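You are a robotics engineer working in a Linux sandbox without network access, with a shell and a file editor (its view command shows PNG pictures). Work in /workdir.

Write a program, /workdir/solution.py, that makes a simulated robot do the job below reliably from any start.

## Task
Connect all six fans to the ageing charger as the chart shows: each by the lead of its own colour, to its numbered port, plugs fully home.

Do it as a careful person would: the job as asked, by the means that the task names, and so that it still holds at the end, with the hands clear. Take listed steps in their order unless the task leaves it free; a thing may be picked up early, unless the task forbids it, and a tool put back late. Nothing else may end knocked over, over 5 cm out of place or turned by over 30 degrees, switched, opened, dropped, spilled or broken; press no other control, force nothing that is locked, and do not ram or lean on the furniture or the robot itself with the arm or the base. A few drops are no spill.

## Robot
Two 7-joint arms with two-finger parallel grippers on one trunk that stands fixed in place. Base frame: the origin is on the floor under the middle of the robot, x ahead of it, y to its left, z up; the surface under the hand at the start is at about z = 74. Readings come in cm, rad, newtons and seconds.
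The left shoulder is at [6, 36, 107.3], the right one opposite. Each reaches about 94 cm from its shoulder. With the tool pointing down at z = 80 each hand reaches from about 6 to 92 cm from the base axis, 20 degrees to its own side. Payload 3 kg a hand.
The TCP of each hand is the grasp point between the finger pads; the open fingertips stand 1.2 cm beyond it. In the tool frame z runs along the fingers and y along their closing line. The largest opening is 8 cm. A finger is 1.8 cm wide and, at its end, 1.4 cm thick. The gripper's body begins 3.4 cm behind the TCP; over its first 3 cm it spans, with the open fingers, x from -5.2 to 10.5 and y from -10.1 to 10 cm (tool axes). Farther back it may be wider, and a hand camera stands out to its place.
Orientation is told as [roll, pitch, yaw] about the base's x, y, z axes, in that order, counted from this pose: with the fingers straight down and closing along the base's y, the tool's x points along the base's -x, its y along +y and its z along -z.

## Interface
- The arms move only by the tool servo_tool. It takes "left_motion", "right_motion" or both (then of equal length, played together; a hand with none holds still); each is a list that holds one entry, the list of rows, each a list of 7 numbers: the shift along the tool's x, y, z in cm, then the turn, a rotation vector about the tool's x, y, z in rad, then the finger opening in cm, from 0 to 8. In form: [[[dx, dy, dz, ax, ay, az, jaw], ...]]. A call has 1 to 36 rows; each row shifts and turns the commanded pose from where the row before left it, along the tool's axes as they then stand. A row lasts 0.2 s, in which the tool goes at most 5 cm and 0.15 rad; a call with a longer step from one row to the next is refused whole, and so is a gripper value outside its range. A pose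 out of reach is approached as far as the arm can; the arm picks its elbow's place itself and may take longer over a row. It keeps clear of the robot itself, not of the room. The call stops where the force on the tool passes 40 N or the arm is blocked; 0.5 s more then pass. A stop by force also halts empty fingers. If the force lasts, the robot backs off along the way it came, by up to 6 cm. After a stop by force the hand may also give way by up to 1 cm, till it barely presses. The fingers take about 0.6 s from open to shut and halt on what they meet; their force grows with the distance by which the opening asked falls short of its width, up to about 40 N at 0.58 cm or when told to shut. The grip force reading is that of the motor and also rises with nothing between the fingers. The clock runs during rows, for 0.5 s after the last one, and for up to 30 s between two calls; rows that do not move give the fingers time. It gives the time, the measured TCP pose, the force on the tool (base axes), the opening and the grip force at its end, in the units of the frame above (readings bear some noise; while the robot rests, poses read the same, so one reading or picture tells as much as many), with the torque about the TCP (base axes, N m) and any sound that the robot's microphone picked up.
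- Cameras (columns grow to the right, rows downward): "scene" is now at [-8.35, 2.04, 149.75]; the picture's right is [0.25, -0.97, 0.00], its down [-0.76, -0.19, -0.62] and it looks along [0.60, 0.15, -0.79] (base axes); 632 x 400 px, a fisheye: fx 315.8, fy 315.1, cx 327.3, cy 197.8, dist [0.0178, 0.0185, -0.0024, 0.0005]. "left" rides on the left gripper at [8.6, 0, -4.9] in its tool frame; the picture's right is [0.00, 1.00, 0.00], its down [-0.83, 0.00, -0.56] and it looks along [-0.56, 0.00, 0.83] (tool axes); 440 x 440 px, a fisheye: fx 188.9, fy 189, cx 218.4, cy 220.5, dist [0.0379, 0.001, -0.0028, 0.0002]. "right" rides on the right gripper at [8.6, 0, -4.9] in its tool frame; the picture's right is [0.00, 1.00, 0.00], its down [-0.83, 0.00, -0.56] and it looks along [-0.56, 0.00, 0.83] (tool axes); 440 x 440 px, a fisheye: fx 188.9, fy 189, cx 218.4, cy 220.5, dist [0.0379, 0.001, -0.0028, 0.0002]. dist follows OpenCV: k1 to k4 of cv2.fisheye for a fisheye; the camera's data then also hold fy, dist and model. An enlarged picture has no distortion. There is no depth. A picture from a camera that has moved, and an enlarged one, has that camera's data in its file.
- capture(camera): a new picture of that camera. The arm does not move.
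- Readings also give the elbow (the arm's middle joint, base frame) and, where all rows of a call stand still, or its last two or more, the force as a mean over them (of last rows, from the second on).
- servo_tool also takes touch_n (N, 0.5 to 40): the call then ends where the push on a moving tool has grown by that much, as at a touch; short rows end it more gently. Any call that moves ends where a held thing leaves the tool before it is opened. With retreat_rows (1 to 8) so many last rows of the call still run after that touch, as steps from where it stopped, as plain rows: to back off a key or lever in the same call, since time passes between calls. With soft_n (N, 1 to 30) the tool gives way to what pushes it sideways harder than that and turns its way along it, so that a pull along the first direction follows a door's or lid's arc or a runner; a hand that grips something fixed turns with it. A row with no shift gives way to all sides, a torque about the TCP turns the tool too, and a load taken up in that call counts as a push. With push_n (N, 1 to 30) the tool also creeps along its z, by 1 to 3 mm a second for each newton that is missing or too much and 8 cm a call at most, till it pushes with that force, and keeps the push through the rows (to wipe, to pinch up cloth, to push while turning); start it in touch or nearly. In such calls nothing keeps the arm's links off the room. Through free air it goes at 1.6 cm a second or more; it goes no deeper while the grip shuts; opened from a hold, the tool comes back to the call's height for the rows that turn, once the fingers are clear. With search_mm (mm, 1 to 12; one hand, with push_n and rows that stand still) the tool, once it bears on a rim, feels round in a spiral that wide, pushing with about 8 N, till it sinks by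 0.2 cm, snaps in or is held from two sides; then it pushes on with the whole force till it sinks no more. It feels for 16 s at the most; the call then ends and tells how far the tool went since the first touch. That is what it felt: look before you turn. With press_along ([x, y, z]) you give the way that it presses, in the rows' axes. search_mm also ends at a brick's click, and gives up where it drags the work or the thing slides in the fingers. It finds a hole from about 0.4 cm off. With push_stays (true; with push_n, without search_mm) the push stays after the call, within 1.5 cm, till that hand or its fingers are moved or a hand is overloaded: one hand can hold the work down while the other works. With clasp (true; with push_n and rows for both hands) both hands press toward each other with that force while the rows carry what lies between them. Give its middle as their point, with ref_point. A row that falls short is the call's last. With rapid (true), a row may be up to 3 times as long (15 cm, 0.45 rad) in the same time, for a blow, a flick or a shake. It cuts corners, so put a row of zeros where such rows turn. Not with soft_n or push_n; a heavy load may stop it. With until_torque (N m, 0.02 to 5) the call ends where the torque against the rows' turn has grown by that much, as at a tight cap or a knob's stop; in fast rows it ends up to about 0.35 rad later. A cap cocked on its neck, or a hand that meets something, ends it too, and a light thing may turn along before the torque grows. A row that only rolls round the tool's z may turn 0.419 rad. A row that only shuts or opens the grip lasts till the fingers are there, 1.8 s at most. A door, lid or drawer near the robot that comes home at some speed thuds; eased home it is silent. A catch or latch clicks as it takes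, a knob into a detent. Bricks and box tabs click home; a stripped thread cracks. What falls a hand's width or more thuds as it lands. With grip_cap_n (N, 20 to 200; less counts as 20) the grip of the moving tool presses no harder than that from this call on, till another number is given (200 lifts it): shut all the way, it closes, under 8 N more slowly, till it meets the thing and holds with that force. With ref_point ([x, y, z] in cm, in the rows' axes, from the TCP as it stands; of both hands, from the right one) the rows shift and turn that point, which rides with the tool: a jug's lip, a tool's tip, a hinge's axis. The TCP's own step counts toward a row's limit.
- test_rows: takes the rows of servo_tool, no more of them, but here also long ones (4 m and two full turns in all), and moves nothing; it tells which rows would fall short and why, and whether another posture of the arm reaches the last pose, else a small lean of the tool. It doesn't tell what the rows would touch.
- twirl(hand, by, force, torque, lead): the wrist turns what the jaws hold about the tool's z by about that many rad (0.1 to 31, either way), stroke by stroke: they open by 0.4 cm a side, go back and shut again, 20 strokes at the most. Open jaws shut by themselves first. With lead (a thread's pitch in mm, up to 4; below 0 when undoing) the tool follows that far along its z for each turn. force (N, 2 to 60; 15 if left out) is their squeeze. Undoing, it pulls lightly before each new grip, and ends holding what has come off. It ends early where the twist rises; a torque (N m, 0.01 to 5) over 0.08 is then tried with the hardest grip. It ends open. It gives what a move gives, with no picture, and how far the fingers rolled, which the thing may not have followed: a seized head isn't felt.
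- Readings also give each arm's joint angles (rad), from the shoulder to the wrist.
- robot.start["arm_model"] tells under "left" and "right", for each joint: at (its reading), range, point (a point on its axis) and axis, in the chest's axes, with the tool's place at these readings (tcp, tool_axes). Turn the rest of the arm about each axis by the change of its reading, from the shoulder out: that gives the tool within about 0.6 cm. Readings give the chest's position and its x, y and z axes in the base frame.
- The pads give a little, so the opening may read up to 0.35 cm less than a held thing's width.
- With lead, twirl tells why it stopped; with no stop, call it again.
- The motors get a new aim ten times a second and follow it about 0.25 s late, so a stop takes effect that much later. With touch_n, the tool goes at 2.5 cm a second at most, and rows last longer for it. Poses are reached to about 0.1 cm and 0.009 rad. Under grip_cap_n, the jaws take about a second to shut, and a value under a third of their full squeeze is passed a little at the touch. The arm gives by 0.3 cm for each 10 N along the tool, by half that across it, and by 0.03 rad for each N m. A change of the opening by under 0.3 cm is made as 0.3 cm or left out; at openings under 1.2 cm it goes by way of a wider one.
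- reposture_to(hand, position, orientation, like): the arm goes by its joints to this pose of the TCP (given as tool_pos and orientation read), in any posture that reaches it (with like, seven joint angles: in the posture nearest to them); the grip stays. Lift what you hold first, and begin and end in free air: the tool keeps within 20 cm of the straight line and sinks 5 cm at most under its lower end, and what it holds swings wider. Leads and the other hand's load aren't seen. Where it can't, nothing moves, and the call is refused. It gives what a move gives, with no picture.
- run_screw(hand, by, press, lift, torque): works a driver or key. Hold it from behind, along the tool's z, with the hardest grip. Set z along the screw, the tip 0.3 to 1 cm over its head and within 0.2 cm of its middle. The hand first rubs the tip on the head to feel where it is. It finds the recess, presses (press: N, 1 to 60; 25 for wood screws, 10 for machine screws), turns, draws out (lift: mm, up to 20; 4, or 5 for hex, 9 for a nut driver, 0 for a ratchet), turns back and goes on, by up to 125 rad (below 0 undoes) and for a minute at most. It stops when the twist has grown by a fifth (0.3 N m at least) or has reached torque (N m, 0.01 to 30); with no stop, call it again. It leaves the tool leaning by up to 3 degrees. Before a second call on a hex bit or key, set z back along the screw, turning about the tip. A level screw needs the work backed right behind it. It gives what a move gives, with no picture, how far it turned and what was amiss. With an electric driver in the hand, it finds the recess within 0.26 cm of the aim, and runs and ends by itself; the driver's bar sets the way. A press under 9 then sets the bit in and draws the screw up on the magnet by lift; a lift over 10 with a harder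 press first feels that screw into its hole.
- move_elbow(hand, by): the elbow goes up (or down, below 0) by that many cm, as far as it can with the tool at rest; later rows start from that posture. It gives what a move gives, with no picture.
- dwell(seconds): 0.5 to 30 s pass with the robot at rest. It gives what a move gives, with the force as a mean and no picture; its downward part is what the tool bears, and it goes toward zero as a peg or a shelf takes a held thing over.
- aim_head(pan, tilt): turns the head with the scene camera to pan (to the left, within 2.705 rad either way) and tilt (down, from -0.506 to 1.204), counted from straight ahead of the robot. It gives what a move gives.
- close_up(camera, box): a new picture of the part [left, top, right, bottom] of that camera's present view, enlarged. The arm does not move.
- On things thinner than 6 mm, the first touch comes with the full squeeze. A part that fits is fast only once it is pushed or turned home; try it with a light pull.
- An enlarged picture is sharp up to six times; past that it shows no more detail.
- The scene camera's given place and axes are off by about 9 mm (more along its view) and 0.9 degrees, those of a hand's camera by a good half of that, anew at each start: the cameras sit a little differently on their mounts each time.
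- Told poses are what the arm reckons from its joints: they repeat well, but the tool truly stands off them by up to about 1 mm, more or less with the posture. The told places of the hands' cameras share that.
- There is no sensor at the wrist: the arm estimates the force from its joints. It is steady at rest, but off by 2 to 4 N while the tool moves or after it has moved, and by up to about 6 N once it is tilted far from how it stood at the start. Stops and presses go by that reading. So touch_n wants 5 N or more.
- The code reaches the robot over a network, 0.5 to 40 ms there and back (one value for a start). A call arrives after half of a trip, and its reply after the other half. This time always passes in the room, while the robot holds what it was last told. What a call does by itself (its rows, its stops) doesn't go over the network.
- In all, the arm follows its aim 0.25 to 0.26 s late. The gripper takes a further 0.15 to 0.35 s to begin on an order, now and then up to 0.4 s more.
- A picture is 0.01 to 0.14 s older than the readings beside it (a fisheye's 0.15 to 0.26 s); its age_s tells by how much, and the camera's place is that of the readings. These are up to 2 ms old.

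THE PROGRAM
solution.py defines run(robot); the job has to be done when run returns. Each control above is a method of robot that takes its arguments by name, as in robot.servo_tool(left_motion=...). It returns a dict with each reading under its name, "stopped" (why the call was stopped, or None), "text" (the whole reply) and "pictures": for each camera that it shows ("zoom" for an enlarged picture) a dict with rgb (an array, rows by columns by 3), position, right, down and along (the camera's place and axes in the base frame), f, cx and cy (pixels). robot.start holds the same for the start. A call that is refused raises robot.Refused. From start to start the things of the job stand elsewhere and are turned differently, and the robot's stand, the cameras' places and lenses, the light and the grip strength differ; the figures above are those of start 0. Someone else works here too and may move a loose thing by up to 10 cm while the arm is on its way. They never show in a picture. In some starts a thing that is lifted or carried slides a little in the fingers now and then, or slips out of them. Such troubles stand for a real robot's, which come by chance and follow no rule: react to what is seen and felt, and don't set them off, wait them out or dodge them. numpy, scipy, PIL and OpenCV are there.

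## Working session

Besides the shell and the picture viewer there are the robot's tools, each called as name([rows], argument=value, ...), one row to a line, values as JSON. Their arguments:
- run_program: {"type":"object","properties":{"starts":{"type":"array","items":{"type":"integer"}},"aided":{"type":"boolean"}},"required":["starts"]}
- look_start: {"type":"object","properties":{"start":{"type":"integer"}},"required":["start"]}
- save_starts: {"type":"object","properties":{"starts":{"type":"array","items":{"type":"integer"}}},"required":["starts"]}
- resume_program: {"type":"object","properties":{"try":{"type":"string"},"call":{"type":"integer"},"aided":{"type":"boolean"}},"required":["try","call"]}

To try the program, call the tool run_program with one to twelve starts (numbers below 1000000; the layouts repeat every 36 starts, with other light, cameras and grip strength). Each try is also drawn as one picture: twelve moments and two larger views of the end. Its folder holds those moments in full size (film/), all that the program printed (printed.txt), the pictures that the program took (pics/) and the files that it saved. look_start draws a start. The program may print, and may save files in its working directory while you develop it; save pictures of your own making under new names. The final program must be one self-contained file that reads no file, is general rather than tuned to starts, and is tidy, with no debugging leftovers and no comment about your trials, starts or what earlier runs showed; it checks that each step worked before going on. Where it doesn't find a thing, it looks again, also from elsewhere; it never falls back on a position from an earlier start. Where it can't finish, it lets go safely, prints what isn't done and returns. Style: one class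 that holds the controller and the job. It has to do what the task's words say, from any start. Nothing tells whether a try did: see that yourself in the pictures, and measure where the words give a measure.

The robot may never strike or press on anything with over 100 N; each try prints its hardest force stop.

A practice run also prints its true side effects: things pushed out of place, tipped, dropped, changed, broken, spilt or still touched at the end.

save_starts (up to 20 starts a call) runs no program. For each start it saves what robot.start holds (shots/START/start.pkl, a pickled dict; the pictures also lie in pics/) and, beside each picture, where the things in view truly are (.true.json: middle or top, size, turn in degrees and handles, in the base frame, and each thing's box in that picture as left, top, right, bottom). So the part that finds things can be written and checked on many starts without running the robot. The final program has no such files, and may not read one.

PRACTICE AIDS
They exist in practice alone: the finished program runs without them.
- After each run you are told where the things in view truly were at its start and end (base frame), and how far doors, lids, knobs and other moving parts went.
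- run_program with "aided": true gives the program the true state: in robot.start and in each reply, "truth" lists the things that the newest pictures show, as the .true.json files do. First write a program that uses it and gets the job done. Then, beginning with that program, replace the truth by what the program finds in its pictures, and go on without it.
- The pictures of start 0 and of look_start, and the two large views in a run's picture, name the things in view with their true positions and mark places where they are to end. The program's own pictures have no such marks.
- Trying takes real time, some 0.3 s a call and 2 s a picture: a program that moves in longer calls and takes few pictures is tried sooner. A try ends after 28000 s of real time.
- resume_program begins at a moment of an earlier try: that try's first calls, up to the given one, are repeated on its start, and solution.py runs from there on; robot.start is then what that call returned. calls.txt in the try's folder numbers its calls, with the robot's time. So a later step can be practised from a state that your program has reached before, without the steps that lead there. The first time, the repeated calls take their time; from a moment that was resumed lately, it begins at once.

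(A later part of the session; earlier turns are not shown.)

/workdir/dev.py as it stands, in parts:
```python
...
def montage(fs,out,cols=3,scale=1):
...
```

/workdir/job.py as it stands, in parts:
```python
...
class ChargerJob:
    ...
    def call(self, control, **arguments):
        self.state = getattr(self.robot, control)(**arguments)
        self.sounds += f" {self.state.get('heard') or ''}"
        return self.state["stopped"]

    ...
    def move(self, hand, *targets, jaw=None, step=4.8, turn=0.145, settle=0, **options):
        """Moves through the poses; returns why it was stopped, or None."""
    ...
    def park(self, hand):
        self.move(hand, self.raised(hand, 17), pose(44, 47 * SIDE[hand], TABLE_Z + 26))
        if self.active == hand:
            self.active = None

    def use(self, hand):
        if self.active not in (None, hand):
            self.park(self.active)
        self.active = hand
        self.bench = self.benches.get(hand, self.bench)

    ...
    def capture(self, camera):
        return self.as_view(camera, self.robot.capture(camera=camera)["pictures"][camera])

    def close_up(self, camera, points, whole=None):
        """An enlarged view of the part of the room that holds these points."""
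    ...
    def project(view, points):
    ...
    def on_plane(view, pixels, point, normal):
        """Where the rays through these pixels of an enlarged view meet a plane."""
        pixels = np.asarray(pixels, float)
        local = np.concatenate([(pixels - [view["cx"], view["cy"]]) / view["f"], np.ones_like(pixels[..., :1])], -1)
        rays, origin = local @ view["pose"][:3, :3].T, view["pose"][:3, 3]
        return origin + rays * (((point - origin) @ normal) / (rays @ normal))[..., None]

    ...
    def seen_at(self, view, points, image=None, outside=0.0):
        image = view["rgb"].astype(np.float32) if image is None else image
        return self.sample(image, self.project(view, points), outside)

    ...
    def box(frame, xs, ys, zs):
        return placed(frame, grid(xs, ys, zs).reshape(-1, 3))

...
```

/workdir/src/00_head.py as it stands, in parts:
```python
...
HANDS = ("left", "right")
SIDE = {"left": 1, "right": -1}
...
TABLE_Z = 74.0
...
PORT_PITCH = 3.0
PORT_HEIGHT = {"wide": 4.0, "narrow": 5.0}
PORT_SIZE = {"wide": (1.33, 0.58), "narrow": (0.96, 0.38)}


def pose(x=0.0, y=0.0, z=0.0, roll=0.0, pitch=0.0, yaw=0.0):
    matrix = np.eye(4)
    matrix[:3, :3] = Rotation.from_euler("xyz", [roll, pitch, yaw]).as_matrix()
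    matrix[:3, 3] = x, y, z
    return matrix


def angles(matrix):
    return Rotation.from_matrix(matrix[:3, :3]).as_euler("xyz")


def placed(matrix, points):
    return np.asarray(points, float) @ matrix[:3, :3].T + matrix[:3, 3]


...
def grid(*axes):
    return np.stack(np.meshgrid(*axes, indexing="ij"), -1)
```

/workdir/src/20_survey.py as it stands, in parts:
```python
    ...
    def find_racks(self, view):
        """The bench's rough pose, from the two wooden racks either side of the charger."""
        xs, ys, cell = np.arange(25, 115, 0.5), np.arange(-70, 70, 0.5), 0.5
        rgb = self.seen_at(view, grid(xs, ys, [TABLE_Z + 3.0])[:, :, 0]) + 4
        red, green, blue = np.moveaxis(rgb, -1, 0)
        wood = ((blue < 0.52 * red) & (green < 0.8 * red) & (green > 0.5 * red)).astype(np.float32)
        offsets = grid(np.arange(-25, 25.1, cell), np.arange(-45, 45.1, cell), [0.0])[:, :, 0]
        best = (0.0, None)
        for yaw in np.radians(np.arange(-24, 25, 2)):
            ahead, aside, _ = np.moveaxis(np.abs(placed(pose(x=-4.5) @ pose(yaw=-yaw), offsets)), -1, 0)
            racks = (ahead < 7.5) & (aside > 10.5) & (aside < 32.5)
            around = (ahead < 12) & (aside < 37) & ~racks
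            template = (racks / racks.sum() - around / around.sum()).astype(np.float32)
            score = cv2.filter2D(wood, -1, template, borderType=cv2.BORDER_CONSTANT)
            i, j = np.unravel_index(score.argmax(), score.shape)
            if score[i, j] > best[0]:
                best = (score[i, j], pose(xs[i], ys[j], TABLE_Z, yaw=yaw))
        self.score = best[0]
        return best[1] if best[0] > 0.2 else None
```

View /workdir/tmp/m.png

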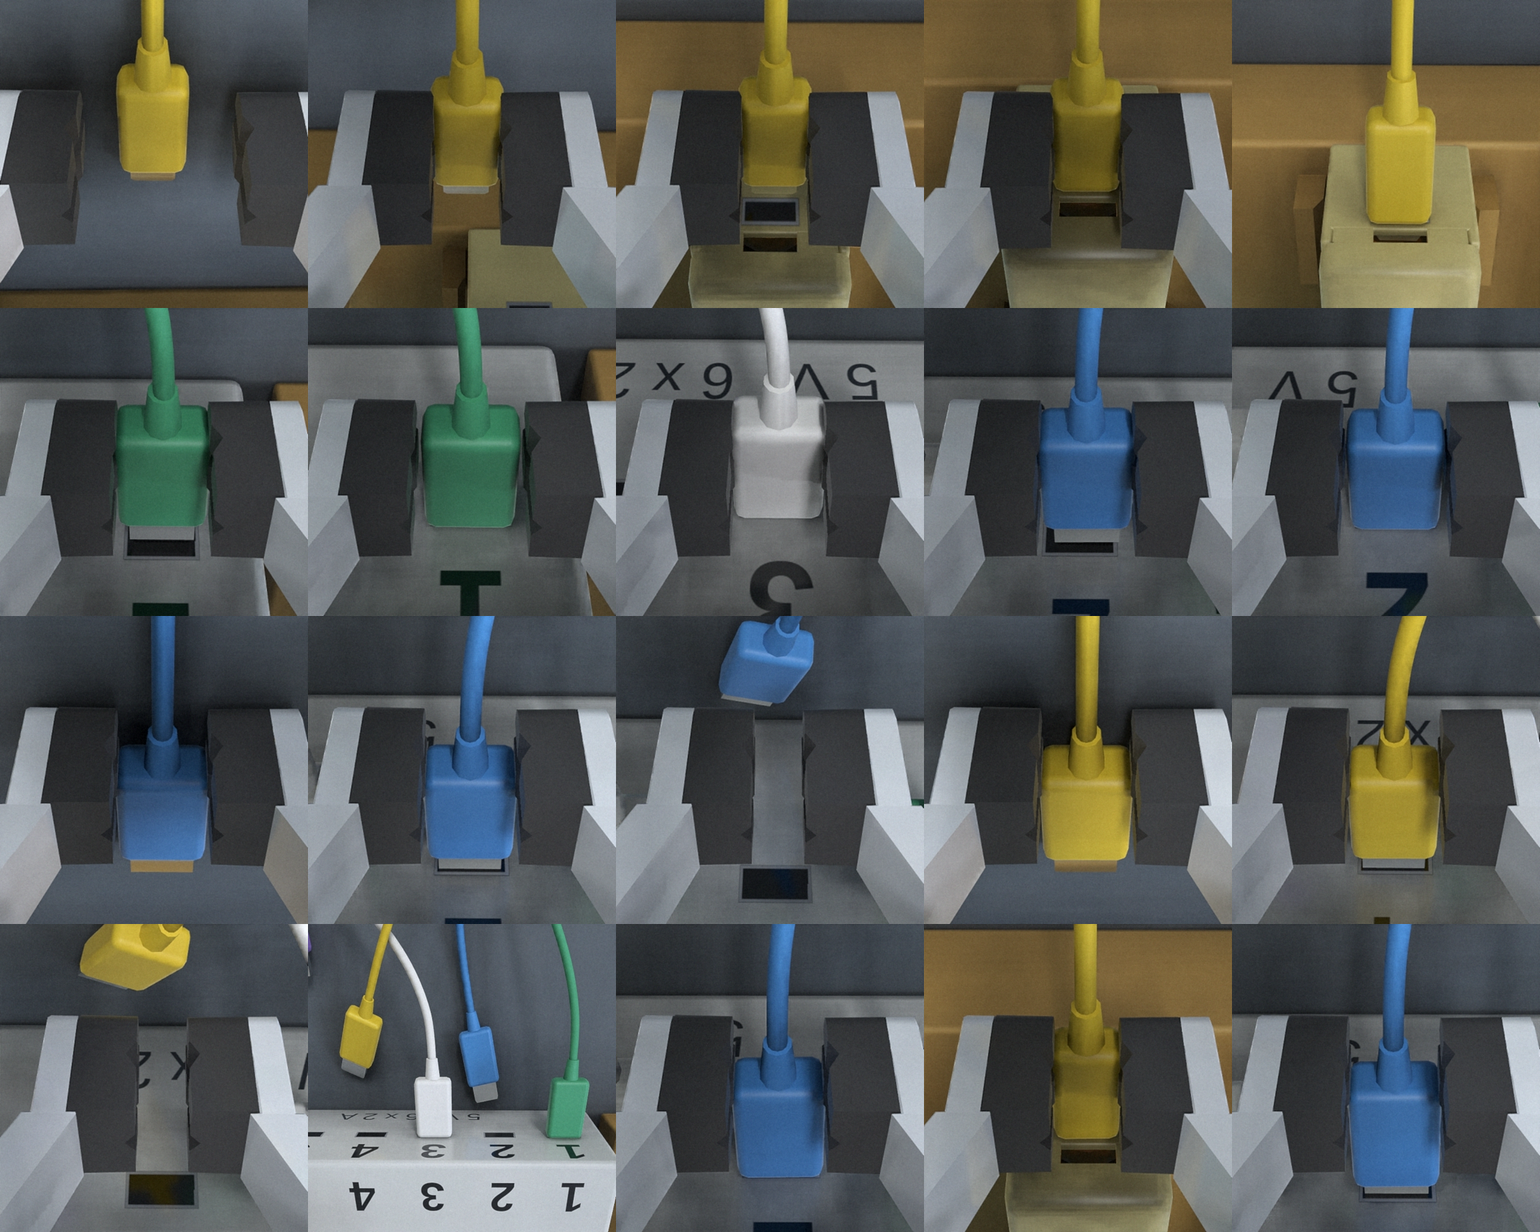

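```bash
cd /workdir && python3 - <<'E'
s=open('src/20_survey.py').read()
s=s.replace("        self.score = best[0]\n","")
s+='''
    def viewpoint(self, hand, point, distance, bearing, elevation, roll=0.0, slant=0.6):
        """The hand's pose that has its camera look at a point, slant radians ahead of the fingers' way."""
        ray = pose(*point, yaw=angles(self.bench)[2] + bearing) @ pose(pitch=elevation)
        eye = ray @ pose(x=-distance, roll=roll) @ pose(pitch=slant - np.pi / 2)
        return eye @ pose(*-(self.mount[hand] @ self.mount_error[hand])[:3, 3])

    def charger_ports(self, bench):
        return placed(bench, [[0, (3.5 - number) * PORT_PITCH, PORT_HEIGHT["wide"]] for number in range(1, 7)])

    def brightness_at(self, view, points):
        return self.seen_at(view, points, view["rgb"].max(2).astype(np.float32), np.nan)

    def find_port_row(self, view):
        """The pixels of the six solid dark slots that stand in an even row, from left to right."""
        cell = 0.04
        points = placed(self.bench, grid([0.0], np.arange(16, -16, -cell), np.arange(-2, 10, cell))[0])
        bright = np.nan_to_num(self.brightness_at(view, points))
        face = cv2.morphologyEx(cv2.GaussianBlur(bright, (0, 0), 1), cv2.MORPH_CLOSE, np.ones((35, 35)))
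        count, _, boxes, middles = cv2.connectedComponentsWithStats((bright < 0.5 * face).astype(np.uint8))
        slots = [middles[i, ::-1] for i in range(1, count) if 0.9 < boxes[i, 3] * cell < 1.9 and 0.35 < boxes[i, 2] * cell < 0.95
                 and boxes[i, 4] > 0.7 * boxes[i, 2] * boxes[i, 3]]
        best = (0.3, None)
        for first, last in itertools.permutations(slots, 2):
            if 11 < (last[0] - first[0]) * cell < 20:
                gaps = np.linalg.norm(np.linspace(first, last, 6)[:, None] - slots, axis=2) * cell
                if gaps.min(1).max() < best[0]:
                    best = (gaps.min(1).max(), np.array(slots)[gaps.argmin(1)])
        if best[1] is None:
            return None
        return self.project(view, points[tuple(np.round(best[1]).astype(int).T)])

    def find_port(self, view, port, kind, reach):
        """Looks for a dark mouth within reach (sideways, upward) of a port's pose; returns its middle or None."""
        cell, rim = 0.01, 8
        half = np.round(np.array(PORT_SIZE[kind]) / 2 / cell).astype(int)
        span = np.round(np.array(reach) / cell).astype(int)
        ys, zs = (np.arange(-n, n + 1) * cell for n in half + span + rim)
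        bright = self.brightness_at(view, placed(port, grid([0.0], ys, zs)[0]))
        if not np.isfinite(bright).all():
            return None
        bright = np.log(cv2.GaussianBlur(bright, (0, 0), 1.5) + 20)
        offsets = np.abs(grid(*(np.arange(-n, n + 1) for n in half + rim)))
        beyond = (offsets - half).max(-1)
        ring, lining = beyond > 0, (beyond <= 0) & (beyond > -rim)
        score = cv2.matchTemplate(bright, (ring / ring.sum() - lining / lining.sum()).astype(np.float32), cv2.TM_CCORR)
        peak = np.array(np.unravel_index(score.argmax(), score.shape))
        if score.max() < 0.15 or (np.abs(peak - span) >= span).any():
            return None
        return placed(port, [0, *((peak - span) * cell)])

    def adjust(self, hand, sightings):
        """Fits the bench's pose and the camera's seat on the hand to (view, port index, pixel) sightings."""
        def unpack(values):
            return self.bench @ pose(*values[:3], yaw=values[3]), pose(*values[4:])

        def misses(values):
            bench, error = unpack(values)
            ports = self.charger_ports(bench)
            seen = [(self.project(dict(view, pose=view["told"] @ error), ports[index]) - pixel) * 1000 / view["f"]
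                    for view, index, pixel in sightings]
            return np.concatenate(seen + [values[4:7] / 0.5, values[7:] / 0.01, [(bench[2, 3] - TABLE_Z) / 0.3]])

        fit = least_squares(misses, np.zeros(10), loss="soft_l1", x_scale=[1, 1, 1, 0.05] + [1] * 3 + [0.05] * 3)
        self.bench, self.mount_error[hand] = unpack(fit.x)
        return np.median(np.abs(fit.fun[:2 * len(sightings)]))

    def calibrate(self, hand):
        """Looks at the charger's ports from several sides, to place the bench and the hand's camera."""
        sightings, views, miss = [], 0, np.inf
        for distance, bearing, elevation, roll in PORT_VIEWS:
            middle = self.charger_ports(self.bench).mean(0)
            self.move(hand, self.viewpoint(hand, middle, distance, bearing, elevation, roll), jaw=8, settle=1)
            margin = 1.5 if views else 4.5
            view = self.close_up(hand, self.box(self.bench, [0], [-7.5 - margin, 0, 7.5 + margin], [4 - margin, 4 + margin]))
            pixels = self.find_port_row(view)
            if pixels is None:
                continue
            found = [self.find_port(view, pose(*point, yaw=angles(self.bench)[2]), "wide", (0.2, 0.2))
                     for point in self.on_plane(view, pixels, self.bench[:3, 3], self.bench[:3, 0])]
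            sightings += [(view, index, self.project(view, point)) for index, point in enumerate(found) if point is not None]
            views += 1
            miss = self.adjust(hand, sightings)
            self.note("calibrate", hand, views, len(sightings), miss, self.bench[:3, 3], angles(self.bench)[2], self.mount_error[hand][:3, 3], angles(self.mount_error[hand]))
            if views >= 5:
                break
        self.benches[hand] = self.bench
        return views >= 3 and miss < 3
'''
open('src/20_survey.py','w').write(s)
h=open('src/00_head.py').read()
h=h.replace('''"narrow": (0.96, 0.38)}
''','''"narrow": (0.96, 0.38)}
PORT_VIEWS = ((23, 0, 0.7, 0), (18, 0.7, 0.65, 0), (16, 0, 0.45, 0), (18, -0.7, 0.65, 0), (15, 0, 1.0, 0),
              (26, 0.3, 0.8, 0), (26, -0.3, 0.8, 0), (20, 0, 0.6, 0.3))
''')
open('src/00_head.py','w').write(h)
E
cat > devtail.py <<'E'


import pickle, time
np.set_printoptions(precision=3, suppress=True, linewidth=200)


class Dev(ChargerJob):
    def __init__(self, robot):
        super().__init__(robot)
        self.log = []
        self.tag = ""

    def note(self, *items):
        print(f"{self.state['t']:.0f}", *[round(float(i), 3) if isinstance(i, (float, np.floating)) else i for i in items])

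    def as_view(self, camera, picture):
        view = super().as_view(camera, picture)
        self.log.append(dict(view, tag=self.tag, bench=self.bench, t=self.state["t"], width=self.state.get(camera + "_grip_width")))
        return view

    def dump(self):
        data = {k: v for k, v in self.__dict__.items() if k not in ("robot",)}
        pickle.dump(data, open("log.pkl", "wb"))
E
cat > t1.py <<'E'


def run(robot):
    job = Dev(robot)
    t0 = time.time()
    try:
        for hand in HANDS:
            job.park(hand)
        job.call("aim_head", pan=0.0, tilt=0.8)
        job.tag = "scene"
        view = job.capture("scene")
        job.bench = job.find_racks(view)
        job.note("racks", job.bench[:3, 3], angles(job.bench)[2])
        job.tag = "chart"
        job.close_up("scene", job.box(job.bench, [10, 24], [-17, 17], [3, 32]), view)
        job.tag = "leads"
        job.close_up("scene", job.box(job.bench, [-32, 2], [-42, 42], [0]), view)
        for hand in HANDS:
            job.use(hand)
            job.tag = "calibrate"
            job.note(job.calibrate(hand))
            side = SIDE[hand]
            job.tag = "fans"
            job.move(hand, job.viewpoint(hand, placed(job.bench, [0, 21.5 * side, 5]), 17, 0, 0.6), settle=1)
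            job.close_up(hand, job.box(job.bench, [0], np.array([11.5, 21.5, 31.5]) * side, [2.5, 7.5]))
            job.tag = "overview"
            job.move(hand, job.viewpoint(hand, placed(job.bench, [-14, 18 * side, 0]), 32, 0, 1.4, slant=0.35), settle=1)
            job.capture(hand)
            job.close_up(hand, job.box(job.bench, [-28, -14, 0], np.array([-8, 6, 20]) * side, [0]))
            job.close_up(hand, job.box(job.bench, [-28, -14, 0], np.array([16, 30, 44]) * side, [0]))
        job.note("real", time.time() - t0)
    finally:
        job.dump()
E
cat > build.sh <<'E'
#!/bin/bash
# build.sh [tail]  -> job.py (always) and solution.py (job.py + dev tail + tail)
cd /workdir; cat src/*.py > job.py; cat job.py devtail.py > devjob.py; cat devjob.py $1 > solution.py
E
./build.sh t1.py; python3 -c "import solution"
```

```text
(no output)
```

run_program(starts=[1,3,8,13])

```text
start 1: the program ran to its end; ended at 38 s after 39 calls; force stops 0; side effects: none; picture: runs/013_start1/film.png
truly, at the start (base frame, cm): blue charge lead middle [45.4, 10.7, 74.2]; blue wide plug middle [58.8, 14.0, 74.4], turned -67.0 degrees; blue narrow plug middle [57.5, 17.9, 74.4], turned -67.0 degrees; yellow charge lead middle [43.9, 3.1, 74.2]; yellow wide plug middle [58.0, 2.6, 74.4], turned -86.0 degrees; yellow narrow plug middle [57.1, 6.6, 74.4], turned -85.0 degrees; green charge lead middle [47.1, -7.1, 74.2]; green wide plug middle [60.9, -5.3, 74.4], turned -74.0 degrees; green narrow plug middle [59.7, -1.4, 74.4], turned -74.0 degrees; purple charge lead middle [48.5, -11.5, 74.3]; purple wide plug middle [62.1, -14.1, 74.4], turned -114.0 degrees; purple narrow plug middle [60.4, -17.7, 74.4], turned -114.0 degrees; white charge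 lead middle [38.6, -14.1, 74.2]; white wide plug middle [52.5, -13.7, 74.4], turned -97.0 degrees; white narrow plug middle [52.0, -17.6, 74.4], turned -97.0 degrees; pink charge lead middle [43.8, -31.9, 74.2]
truly, at the end (base frame, cm): blue charge lead middle [45.4, 10.7, 74.2]; blue wide plug middle [58.8, 14.0, 74.4], turned -67.0 degrees; blue narrow plug middle [57.5, 17.9, 74.4], turned -67.0 degrees; yellow charge lead middle [43.9, 3.1, 74.2]; yellow wide plug middle [58.0, 2.6, 74.4], turned -86.0 degrees; yellow narrow plug middle [57.1, 6.6, 74.4], turned -85.0 degrees; green charge lead middle [47.1, -7.1, 74.2]; green wide plug middle [60.9, -5.3, 74.4], turned -74.0 degrees; green narrow plug middle [59.7, -1.4, 74.4], turned -74.0 degrees; purple charge lead middle [48.5, -11.5, 74.3]; purple wide plug middle [62.1, -14.1, 74.4], turned -114.0 degrees; purple narrow plug middle [60.4, -17.7, 74.4], turned -114.0 degrees; white charge lead middle [38.6, -14.1, 74.2]; white wide plug middle [52.5, -13.7, 74.4], turned -97.0 degrees; white narrow plug middle [52.0, -17.6, 74.4], turned -97.0 degrees; pink charge lead middle [43.8, -31.9, 74.2]
6 racks [69.5 -6.  74. ] 0.0
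9 calibrate left 1 6 0.09 [68.792 -7.939 73.937] -0.004 [-0.     0.136 -0.114] [-0.001  0.002  0.003]
11 calibrate left 2 12 0.062 [67.933 -8.034 73.954] -0.007 [-0.13  -0.202 -0.785] [0.008 0.004 0.005]
14 calibrate left 3 18 0.181 [67.999 -7.997 73.876] 0.008 [-0.345 -0.13  -0.704] [ 0.012  0.015 -0.003]
15 calibrate left 4 24 0.364 [67.993 -8.057 73.641] 0.007 [-0.391 -0.409 -0.572] [ 0.008  0.015 -0.003]
18 calibrate left 5 30 0.614 [67.989 -8.04  73.884] 0.009 [-0.441 -0.153 -0.726] [ 0.012  0.018 -0.006]
18 True
26 calibrate right 1 6 0.236 [68.006 -8.311 73.98 ] 0.001 [ 0.     0.042 -0.035] [-0.    -0.001 -0.002]
28 calibrate right 2 12 0.249 [68.256 -7.901 74.01 ] -0.003 [0.313 0.084 0.121] [-0.007  0.003  0.001]
30 calibrate right 3 18 0.335 [68.247 -7.884 73.854] -0.003 [ 0.33  -0.035  0.235] [-0.006  0.003  0.002]
32 calibrate right 4 24 0.994 [68.021 -8.025 73.358] 0.005 [ 0.557 -0.627  0.371] [-0.009 -0.011 -0.003]
34 calibrate right 5 30 1.125 [68.028 -7.98  73.633] -0.011 [ 0.673 -0.322  0.207] [-0.005 -0.014  0.006]
34 True
38 real 41.145

start 3: the program ran to its end; ended at 40 s after 39 calls; force stops 0; side effects: none; picture: runs/013_start3/film.png
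truly, at the start (base frame, cm): blue charge lead middle [56.6, 19.9, 74.2]; blue wide plug middle [69.0, 13.4, 74.4], turned -109.0 degrees; blue narrow plug middle [70.3, 17.2, 74.4], turned -109.0 degrees; yellow charge lead middle [51.3, 1.5, 74.2]; yellow wide plug middle [65.1, -0.4, 74.4], turned -90.0 degrees; yellow narrow plug middle [65.1, 3.6, 74.4], turned -90.0 degrees; green charge lead middle [58.2, -10.5, 74.2]; green wide plug middle [72.1, -9.8, 74.4], turned -79.0 degrees; green narrow plug middle [71.2, -5.9, 74.4], turned -77.0 degrees; purple charge lead middle [56.9, -14.0, 74.3]; purple wide plug middle [70.5, -13.7, 74.4], turned -100.0 degrees; purple narrow plug middle [70.5, -17.6, 74.4], turned -100.0 degrees; white charge lead middle [59.2, -30.3, 74.2]; white wide plug middle [70.9, -22.9, 74.4], turned -61.0 degrees; white narrow plug middle [72.6, -26.5, 74.4], turned -62.0 degrees; pink charge lead middle [48.2, -35.5, 74.2]
truly, at the end (base frame, cm): blue charge lead middle [56.6, 19.9, 74.2]; blue wide plug middle [69.0, 13.4, 74.4], turned -109.0 degrees; blue narrow plug middle [70.3, 17.2, 74.4], turned -109.0 degrees; yellow charge lead middle [51.3, 1.5, 74.2]; yellow wide plug middle [65.1, -0.4, 74.4], turned -90.0 degrees; yellow narrow plug middle [65.1, 3.6, 74.4], turned -90.0 degrees; green charge lead middle [58.2, -10.5, 74.2]; green wide plug middle [72.1, -9.8, 74.4], turned -79.0 degrees; green narrow plug middle [71.2, -5.9, 74.4], turned -77.0 degrees; purple charge lead middle [56.9, -14.0, 74.3]; purple wide plug middle [70.5, -13.7, 74.4], turned -100.0 degrees; purple narrow plug middle [70.5, -17.6, 74.4], turned -100.0 degrees; white charge lead middle [59.2, -30.3, 74.2]; white wide plug middle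 [70.9, -22.9, 74.4], turned -61.0 degrees; white narrow plug middle [72.6, -26.5, 74.4], turned -62.0 degrees; pink charge lead middle [48.2, -35.5, 74.2]
6 racks [ 76.5 -13.5  74. ] 0.0
11 calibrate left 1 6 0.124 [ 77.263 -12.944  74.135] -0.011 [-0.    -0.303  0.247] [0.003 0.005 0.006]
13 calibrate left 2 12 0.216 [ 77.862 -13.155  74.052] -0.015 [-0.194  0.133  0.699] [0.007 0.004 0.009]
15 calibrate left 3 18 0.263 [ 77.967 -12.957  73.718] 0.006 [-0.254  0.079  0.988] [ 0.013  0.015 -0.004]
17 calibrate left 4 24 0.419 [ 78.017 -12.99   73.662] -0.001 [-0.263 -0.     1.046] [ 0.01   0.013 -0.   ]
19 calibrate left 5 30 0.817 [ 77.994 -12.981  73.876] -0.001 [-0.225  0.221  0.91 ] [ 0.012  0.012 -0.002]
19 True
29 calibrate right 1 6 0.199 [ 77.687 -12.888  74.102] 0.002 [-0.001 -0.223  0.184] [0.002 0.004 0.005]
31 calibrate right 2 12 0.205 [ 77.78  -13.037  74.088] 0.001 [-0.116 -0.113  0.287] [0.005 0.003 0.005]
33 calibrate right 3 18 0.463 [ 77.986 -12.938  74.232] 0.031 [-0.724  0.167  0.416] [ 0.006  0.034 -0.009]
35 calibrate right 4 24 0.861 [ 77.979 -13.066  73.827] 0.032 [-0.787 -0.335  0.585] [-0.001  0.031 -0.01 ]
37 calibrate right 5 30 0.988 [ 77.979 -13.074  74.039] 0.02 [-0.618 -0.115  0.417] [ 0.001  0.022 -0.005]
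37 True
40 real 42.83

start 8: the program ran to its end; ended at 39 s after 39 calls; force stops 0; side effects: none; picture: runs/013_start8/film.png
truly, at the start (base frame, cm): blue charge lead middle [53.7, 14.5, 74.2]; blue wide plug middle [66.3, 8.5, 74.4], turned -107.0 degrees; blue narrow plug middle [67.4, 12.3, 74.4], turned -107.0 degrees; yellow charge lead middle [46.3, -1.6, 74.3]; yellow wide plug middle [60.1, -0.2, 74.5], turned -76.0 degrees; yellow narrow plug middle [59.0, 3.8, 74.4], turned -80.0 degrees; green charge lead middle [54.6, -3.1, 74.3]; green wide plug middle [66.4, -10.0, 74.4], turned -109.0 degrees; green narrow plug middle [68.4, -6.5, 74.4], turned -112.0 degrees; purple charge lead middle [51.2, -17.0, 74.2]; purple wide plug middle [65.1, -17.3, 74.4], turned -100.0 degrees; purple narrow plug middle [64.5, -21.2, 74.4], turned -100.0 degrees; white charge lead middle [51.6, -29.3, 74.2]; white wide plug middle [65.6, -29.3, 74.4], turned -99.0 degrees; white narrow plug middle [65.0, -33.3, 74.4], turned -99.0 degrees; pink charge lead middle [53.4, -42.2, 74.2]
truly, at the end (base frame, cm): blue charge lead middle [53.7, 14.5, 74.2]; blue wide plug middle [66.3, 8.5, 74.4], turned -107.0 degrees; blue narrow plug middle [67.4, 12.3, 74.4], turned -107.0 degrees; yellow charge lead middle [46.3, -1.6, 74.3]; yellow wide plug middle [60.1, -0.2, 74.5], turned -76.0 degrees; yellow narrow plug middle [59.0, 3.8, 74.4], turned -80.0 degrees; green charge lead middle [54.6, -3.1, 74.3]; green wide plug middle [66.4, -10.0, 74.4], turned -109.0 degrees; green narrow plug middle [68.4, -6.5, 74.4], turned -112.0 degrees; purple charge lead middle [51.2, -17.0, 74.2]; purple wide plug middle [65.1, -17.3, 74.4],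 turned -100.0 degrees; purple narrow plug middle [64.5, -21.2, 74.4], turned -100.0 degrees; white charge lead middle [51.6, -29.3, 74.2]; white wide plug middle [65.6, -29.3, 74.4], turned -99.0 degrees; white narrow plug middle [65.0, -33.3, 74.4], turned -99.0 degrees; pink charge lead middle [53.4, -42.2, 74.2]
5 racks [ 74. -15.  74.] 0.0
9 calibrate left 1 6 0.123 [ 72.662 -12.634  74.004] 0.006 [ 0.    -0.008  0.006] [0.    0.001 0.002]
11 calibrate left 2 12 0.498 [ 73.071 -13.408  73.928] 0.0 [-0.826  0.317  0.071] [0.005 0.002 0.005]
13 calibrate left 3 18 0.6 [ 73.058 -13.321  73.367] 0.007 [-0.813 -0.078  0.484] [0.007 0.005 0.002]
15 calibrate left 4 24 1.434 [ 73.029 -13.109  74.046] 0.015 [-0.666  0.689  0.146] [ 0.016  0.009 -0.004]
17 calibrate left 5 30 1.349 [ 73.019 -13.108  74.309] 0.008 [-0.529  0.999 -0.074] [ 0.021  0.001 -0.002]
17 True
27 calibrate right 1 6 0.153 [ 72.29  -12.864  74.11 ] 0.0 [ 0.001 -0.245  0.199] [ 0.002 -0.002 -0.002]
30 calibrate right 2 12 0.128 [ 72.84  -12.954  74.105] 0.0 [-0.063 -0.05   0.606] [-0.005 -0.003 -0.002]
32 calibrate right 3 18 0.251 [ 72.849 -12.885  74.046] 0.005 [-0.062  0.035  0.639] [ 0.     0.    -0.002]
33 calibrate right 4 24 0.435 [ 72.89  -12.989  73.651] 0.003 [-0.146 -0.469  0.849] [-0.01  -0.001 -0.004]
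36 calibrate right 5 30 0.847 [ 72.887 -12.989  73.873] -0.002 [-0.046 -0.219  0.719] [-0.006 -0.006 -0.001]
36 True
39 real 41.682

start 13: the program ran to its end; ended at 40 s after 39 calls; force stops 0; side effects: none; picture: runs/013_start13/film.png
truly, at the start (base frame, cm): blue charge lead middle [58.4, 37.6, 74.2]; blue wide plug middle [69.7, 29.4, 74.4], turned -118.0 degrees; blue narrow plug middle [71.5, 32.9, 74.4], turned -118.0 degrees; yellow charge lead middle [51.6, 15.9, 74.2]; yellow wide plug middle [65.6, 16.0, 74.4], turned -81.0 degrees; yellow narrow plug middle [64.9, 19.9, 74.4], turned -81.0 degrees; green charge lead middle [57.4, 10.0, 74.2]; green wide plug middle [69.4, 7.8, 74.4], turned -120.0 degrees; green narrow plug middle [71.4, 11.3, 74.4], turned -120.0 degrees; purple charge lead middle [54.1, -4.9, 74.2]; purple wide plug middle [67.7, -2.0, 74.4], turned -86.0 degrees; purple narrow plug middle [67.9, -6.0, 74.4], turned -86.0 degrees; white charge lead middle [54.1, -18.2, 74.4]; white wide plug middle [66.6, -11.7, 74.4], turned -69.0 degrees; white narrow plug middle [67.5, -15.6, 74.4], turned -72.0 degrees; pink charge lead middle [51.1, -19.0, 74.2]
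truly, at the end (base frame, cm): blue charge lead middle [58.4, 37.6, 74.2]; blue wide plug middle [69.7, 29.4, 74.4], turned -118.0 degrees; blue narrow plug middle [71.5, 32.9, 74.4], turned -118.0 degrees; yellow charge lead middle [51.6, 15.9, 74.2]; yellow wide plug middle [65.6, 16.0, 74.4], turned -81.0 degrees; yellow narrow plug middle [64.9, 19.9, 74.4], turned -81.0 degrees; green charge lead middle [57.4, 10.0, 74.2]; green wide plug middle [69.4, 7.8, 74.4], turned -120.0 degrees; green narrow plug middle [71.4, 11.3, 74.4], turned -120.0 degrees; purple charge lead middle [54.1, -4.9, 74.2]; purple wide plug middle [67.7, -2.0, 74.4], turned -86.0 degrees; purple narrow plug middle [67.9, -6.0, 74.4], turned -86.0 degrees; white charge lead middle [54.1, -18.2, 74.4]; white wide plug middle [66.6, -11.7, 74.4], turned -69.0 degrees; white narrow plug middle [67.5, -15.6, 74.4], turned -72.0 degrees; pink charge lead middle [51.1, -19.0, 74.2]
6 racks [78.5  1.5 74. ] 0.0
9 calibrate left 1 6 0.017 [78.427  1.706 73.896] -0.003 [ 0.001  0.229 -0.191] [-0.002  0.001  0.002]
11 calibrate left 2 12 0.446 [78.023  1.629 73.886] -0.011 [-0.189  0.047 -0.627] [0.002 0.006 0.008]
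13 calibrate left 3 18 0.663 [78.171  1.607 73.936] 0.002 [-0.604  0.014 -0.433] [-0.005  0.022  0.001]
15 calibrate left 4 24 0.946 [77.987  1.834 74.76 ] 0.003 [-0.18   0.966 -1.095] [0.013 0.015 0.001]
17 calibrate left 5 30 0.778 [77.971  1.885 74.049] 0.007 [-0.095  0.202 -0.645] [ 0.004  0.013 -0.003]
17 True
27 calibrate right 1 6 0.158 [78.067  2.093 73.843] -0.005 [-0.001  0.363 -0.289] [-0.003 -0.004 -0.005]
30 calibrate right 2 12 0.245 [77.904  1.909 73.839] -0.004 [-0.153  0.256 -0.437] [-0.003 -0.005 -0.005]
32 calibrate right 3 18 0.245 [77.92   1.966 73.824] 0.003 [-0.181  0.339 -0.421] [ 0.001 -0.002 -0.009]
34 calibrate right 4 24 0.232 [77.919  1.92  73.623] 0.003 [-0.214  0.091 -0.318] [-0.003 -0.002 -0.01 ]
36 calibrate right 5 30 0.505 [77.918  1.956 74.215] 0.004 [-0.181  0.771 -0.662] [ 0.007 -0.002 -0.01 ]
36 True
40 real 43.838
```

```bash
cd /workdir && cat > lv.py <<'E'
import pickle,glob,numpy as np,importlib,sys
from dev import montage
def load(run):
    import devjob
    d=pickle.load(open(f'runs/{run}/log.pkl','rb'))
    j=devjob.Dev.__new__(devjob.Dev); j.__dict__.update(d)
    return j
def views(j,tag,cam=None): return [v for v in j.log if v['tag'].startswith(tag) and cam in (None,v['camera'])]
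E
python3 - <<'E'
from lv import *
ims=[]
for s in (1,3,8,13):
    j=load(f'013_start{s}')
    ims+=[v['rgb'] for v in j.log[:3]]
    print([v['rgb'].shape for v in j.log[:3]])
montage(ims,'tmp/m.png',cols=3)
E
```

```text
[(400, 632, 3), (632, 632, 3), (632, 632, 3)]
[(400, 632, 3), (632, 632, 3), (632, 632, 3)]
[(400, 632, 3), (632, 632, 3), (632, 632, 3)]
[(400, 632, 3), (632, 632, 3), (632, 632, 3)]
```

View /workdir/tmp/m.png

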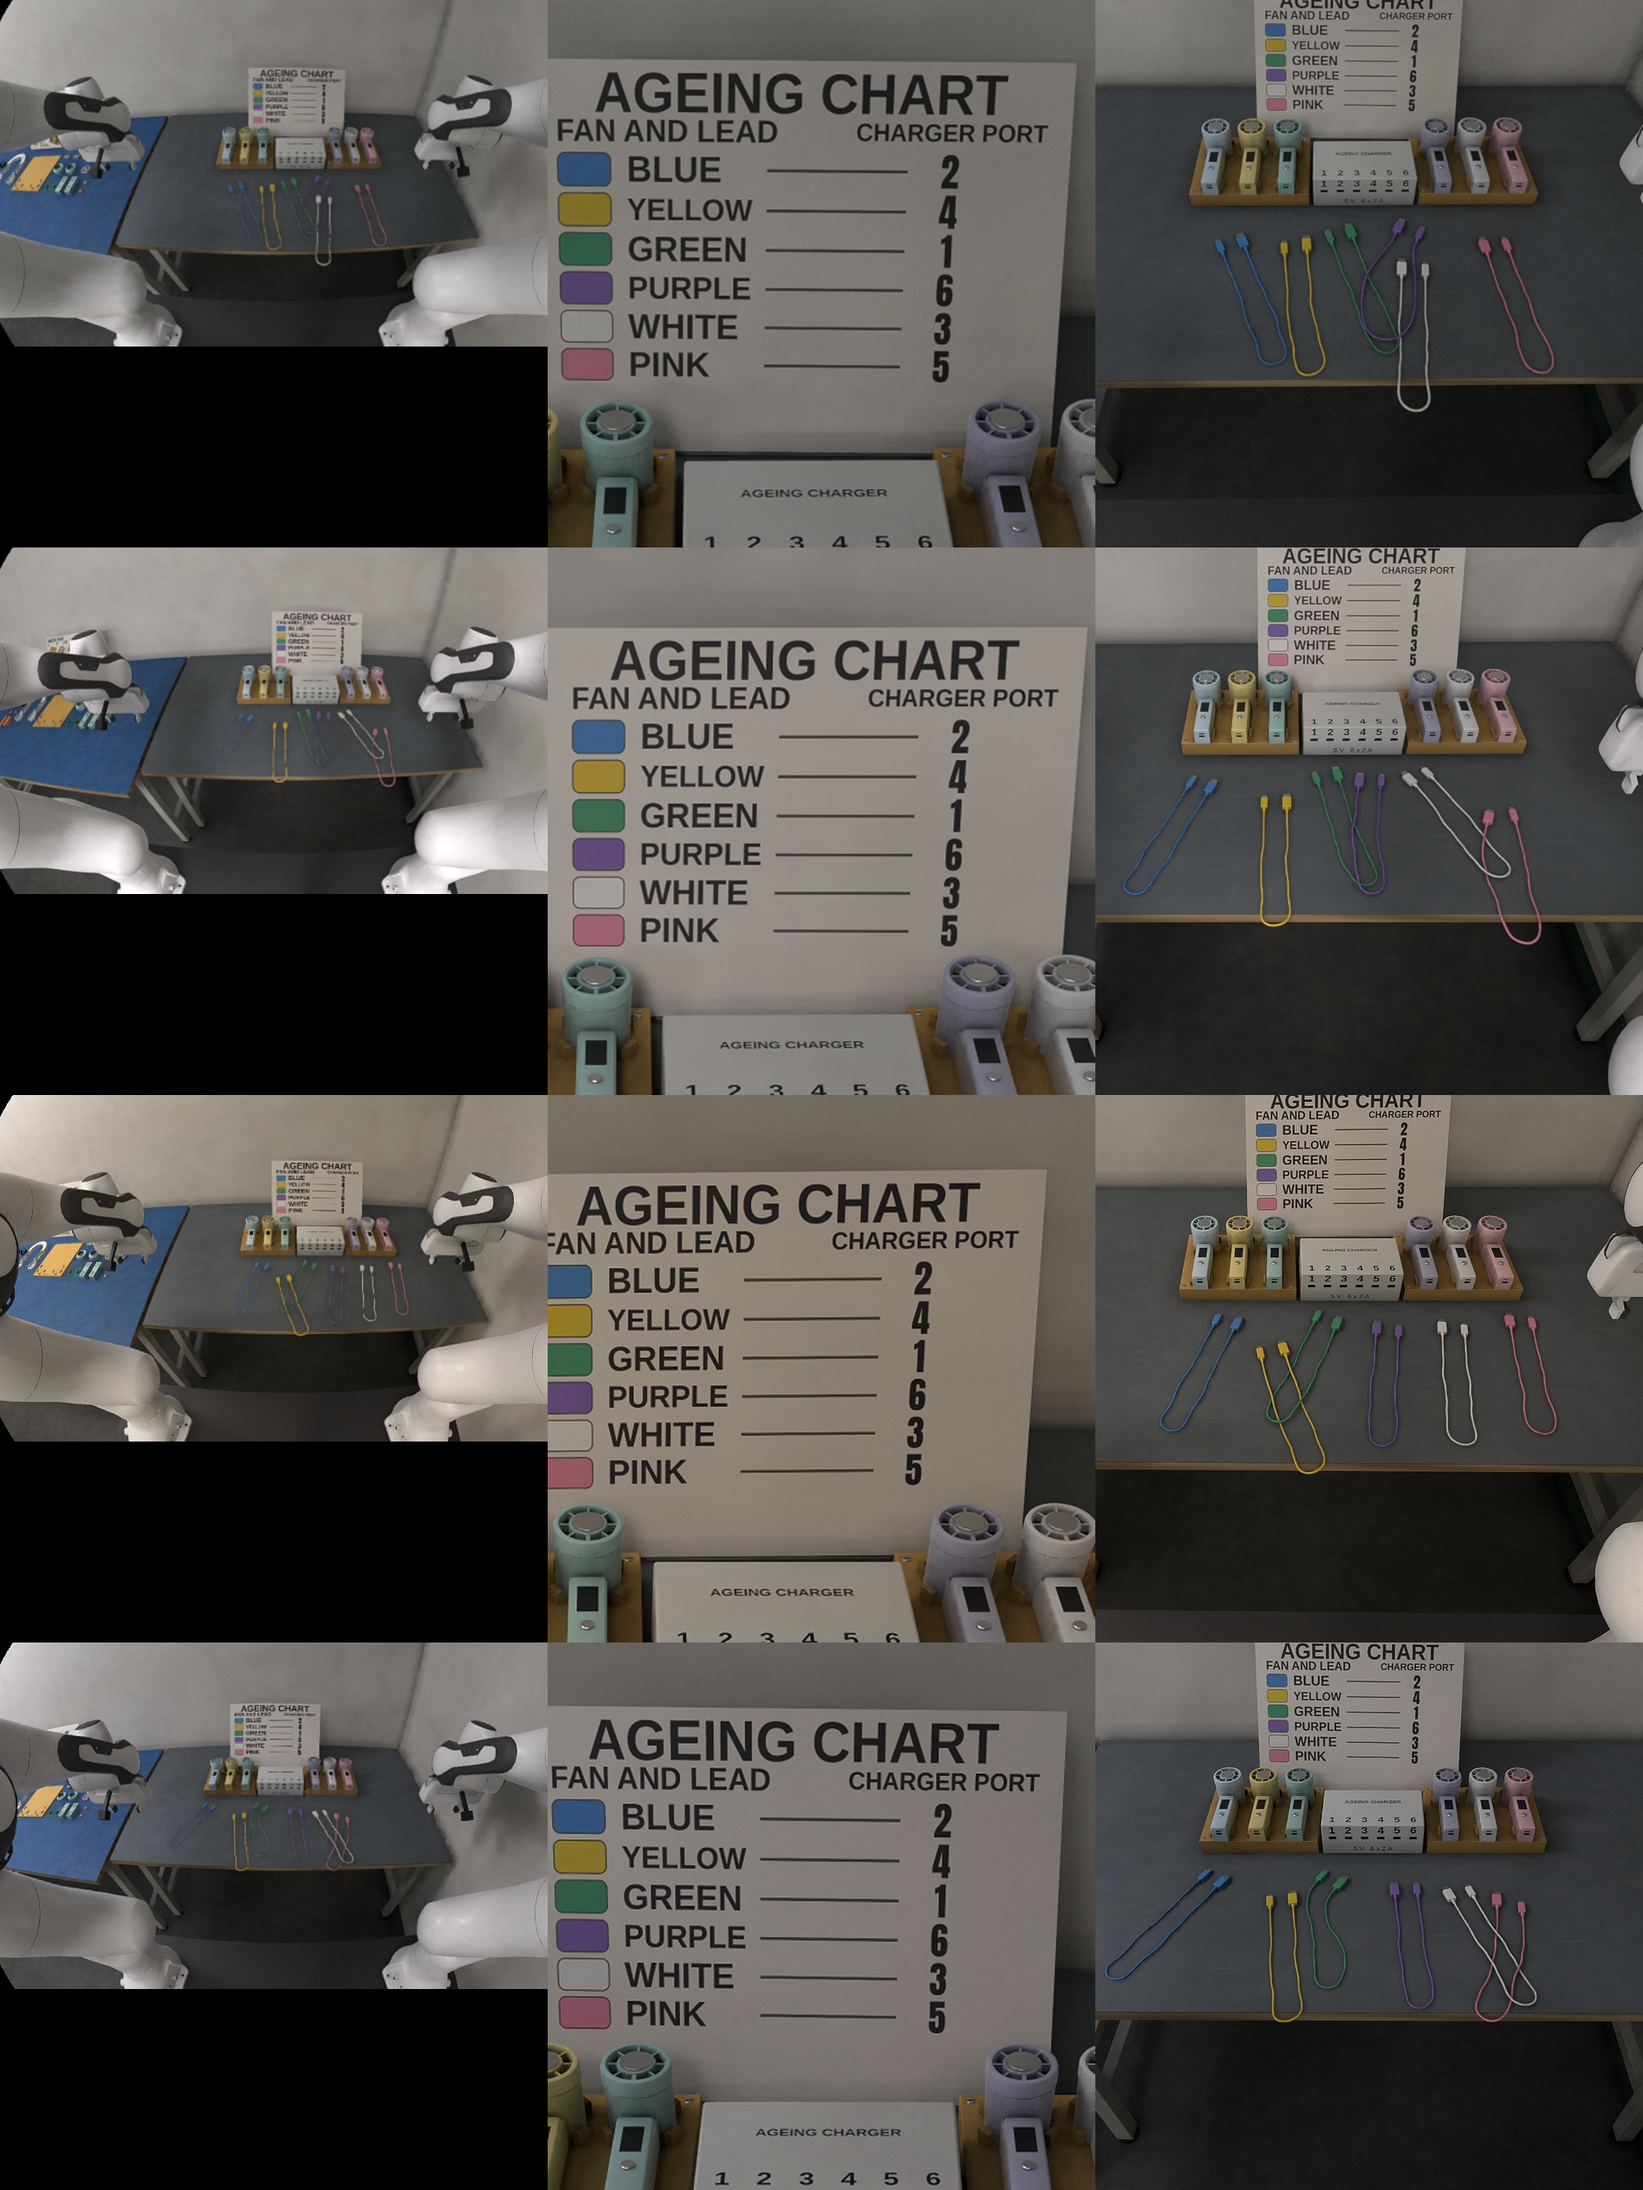

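```bash
cd /workdir && python3 - <<'E'
from lv import *
ims=[]
for s,h in ((1,'left'),(8,'right')):
    j=load(f'013_start{s}')
    ims+=[v['rgb'] for v in j.log[3:] if v['camera']==h]+[np.zeros((4,4,3),np.uint8)]
montage(ims,'tmp/m.png',cols=5,scale=0.8)
E
```

```text
(no output)
```

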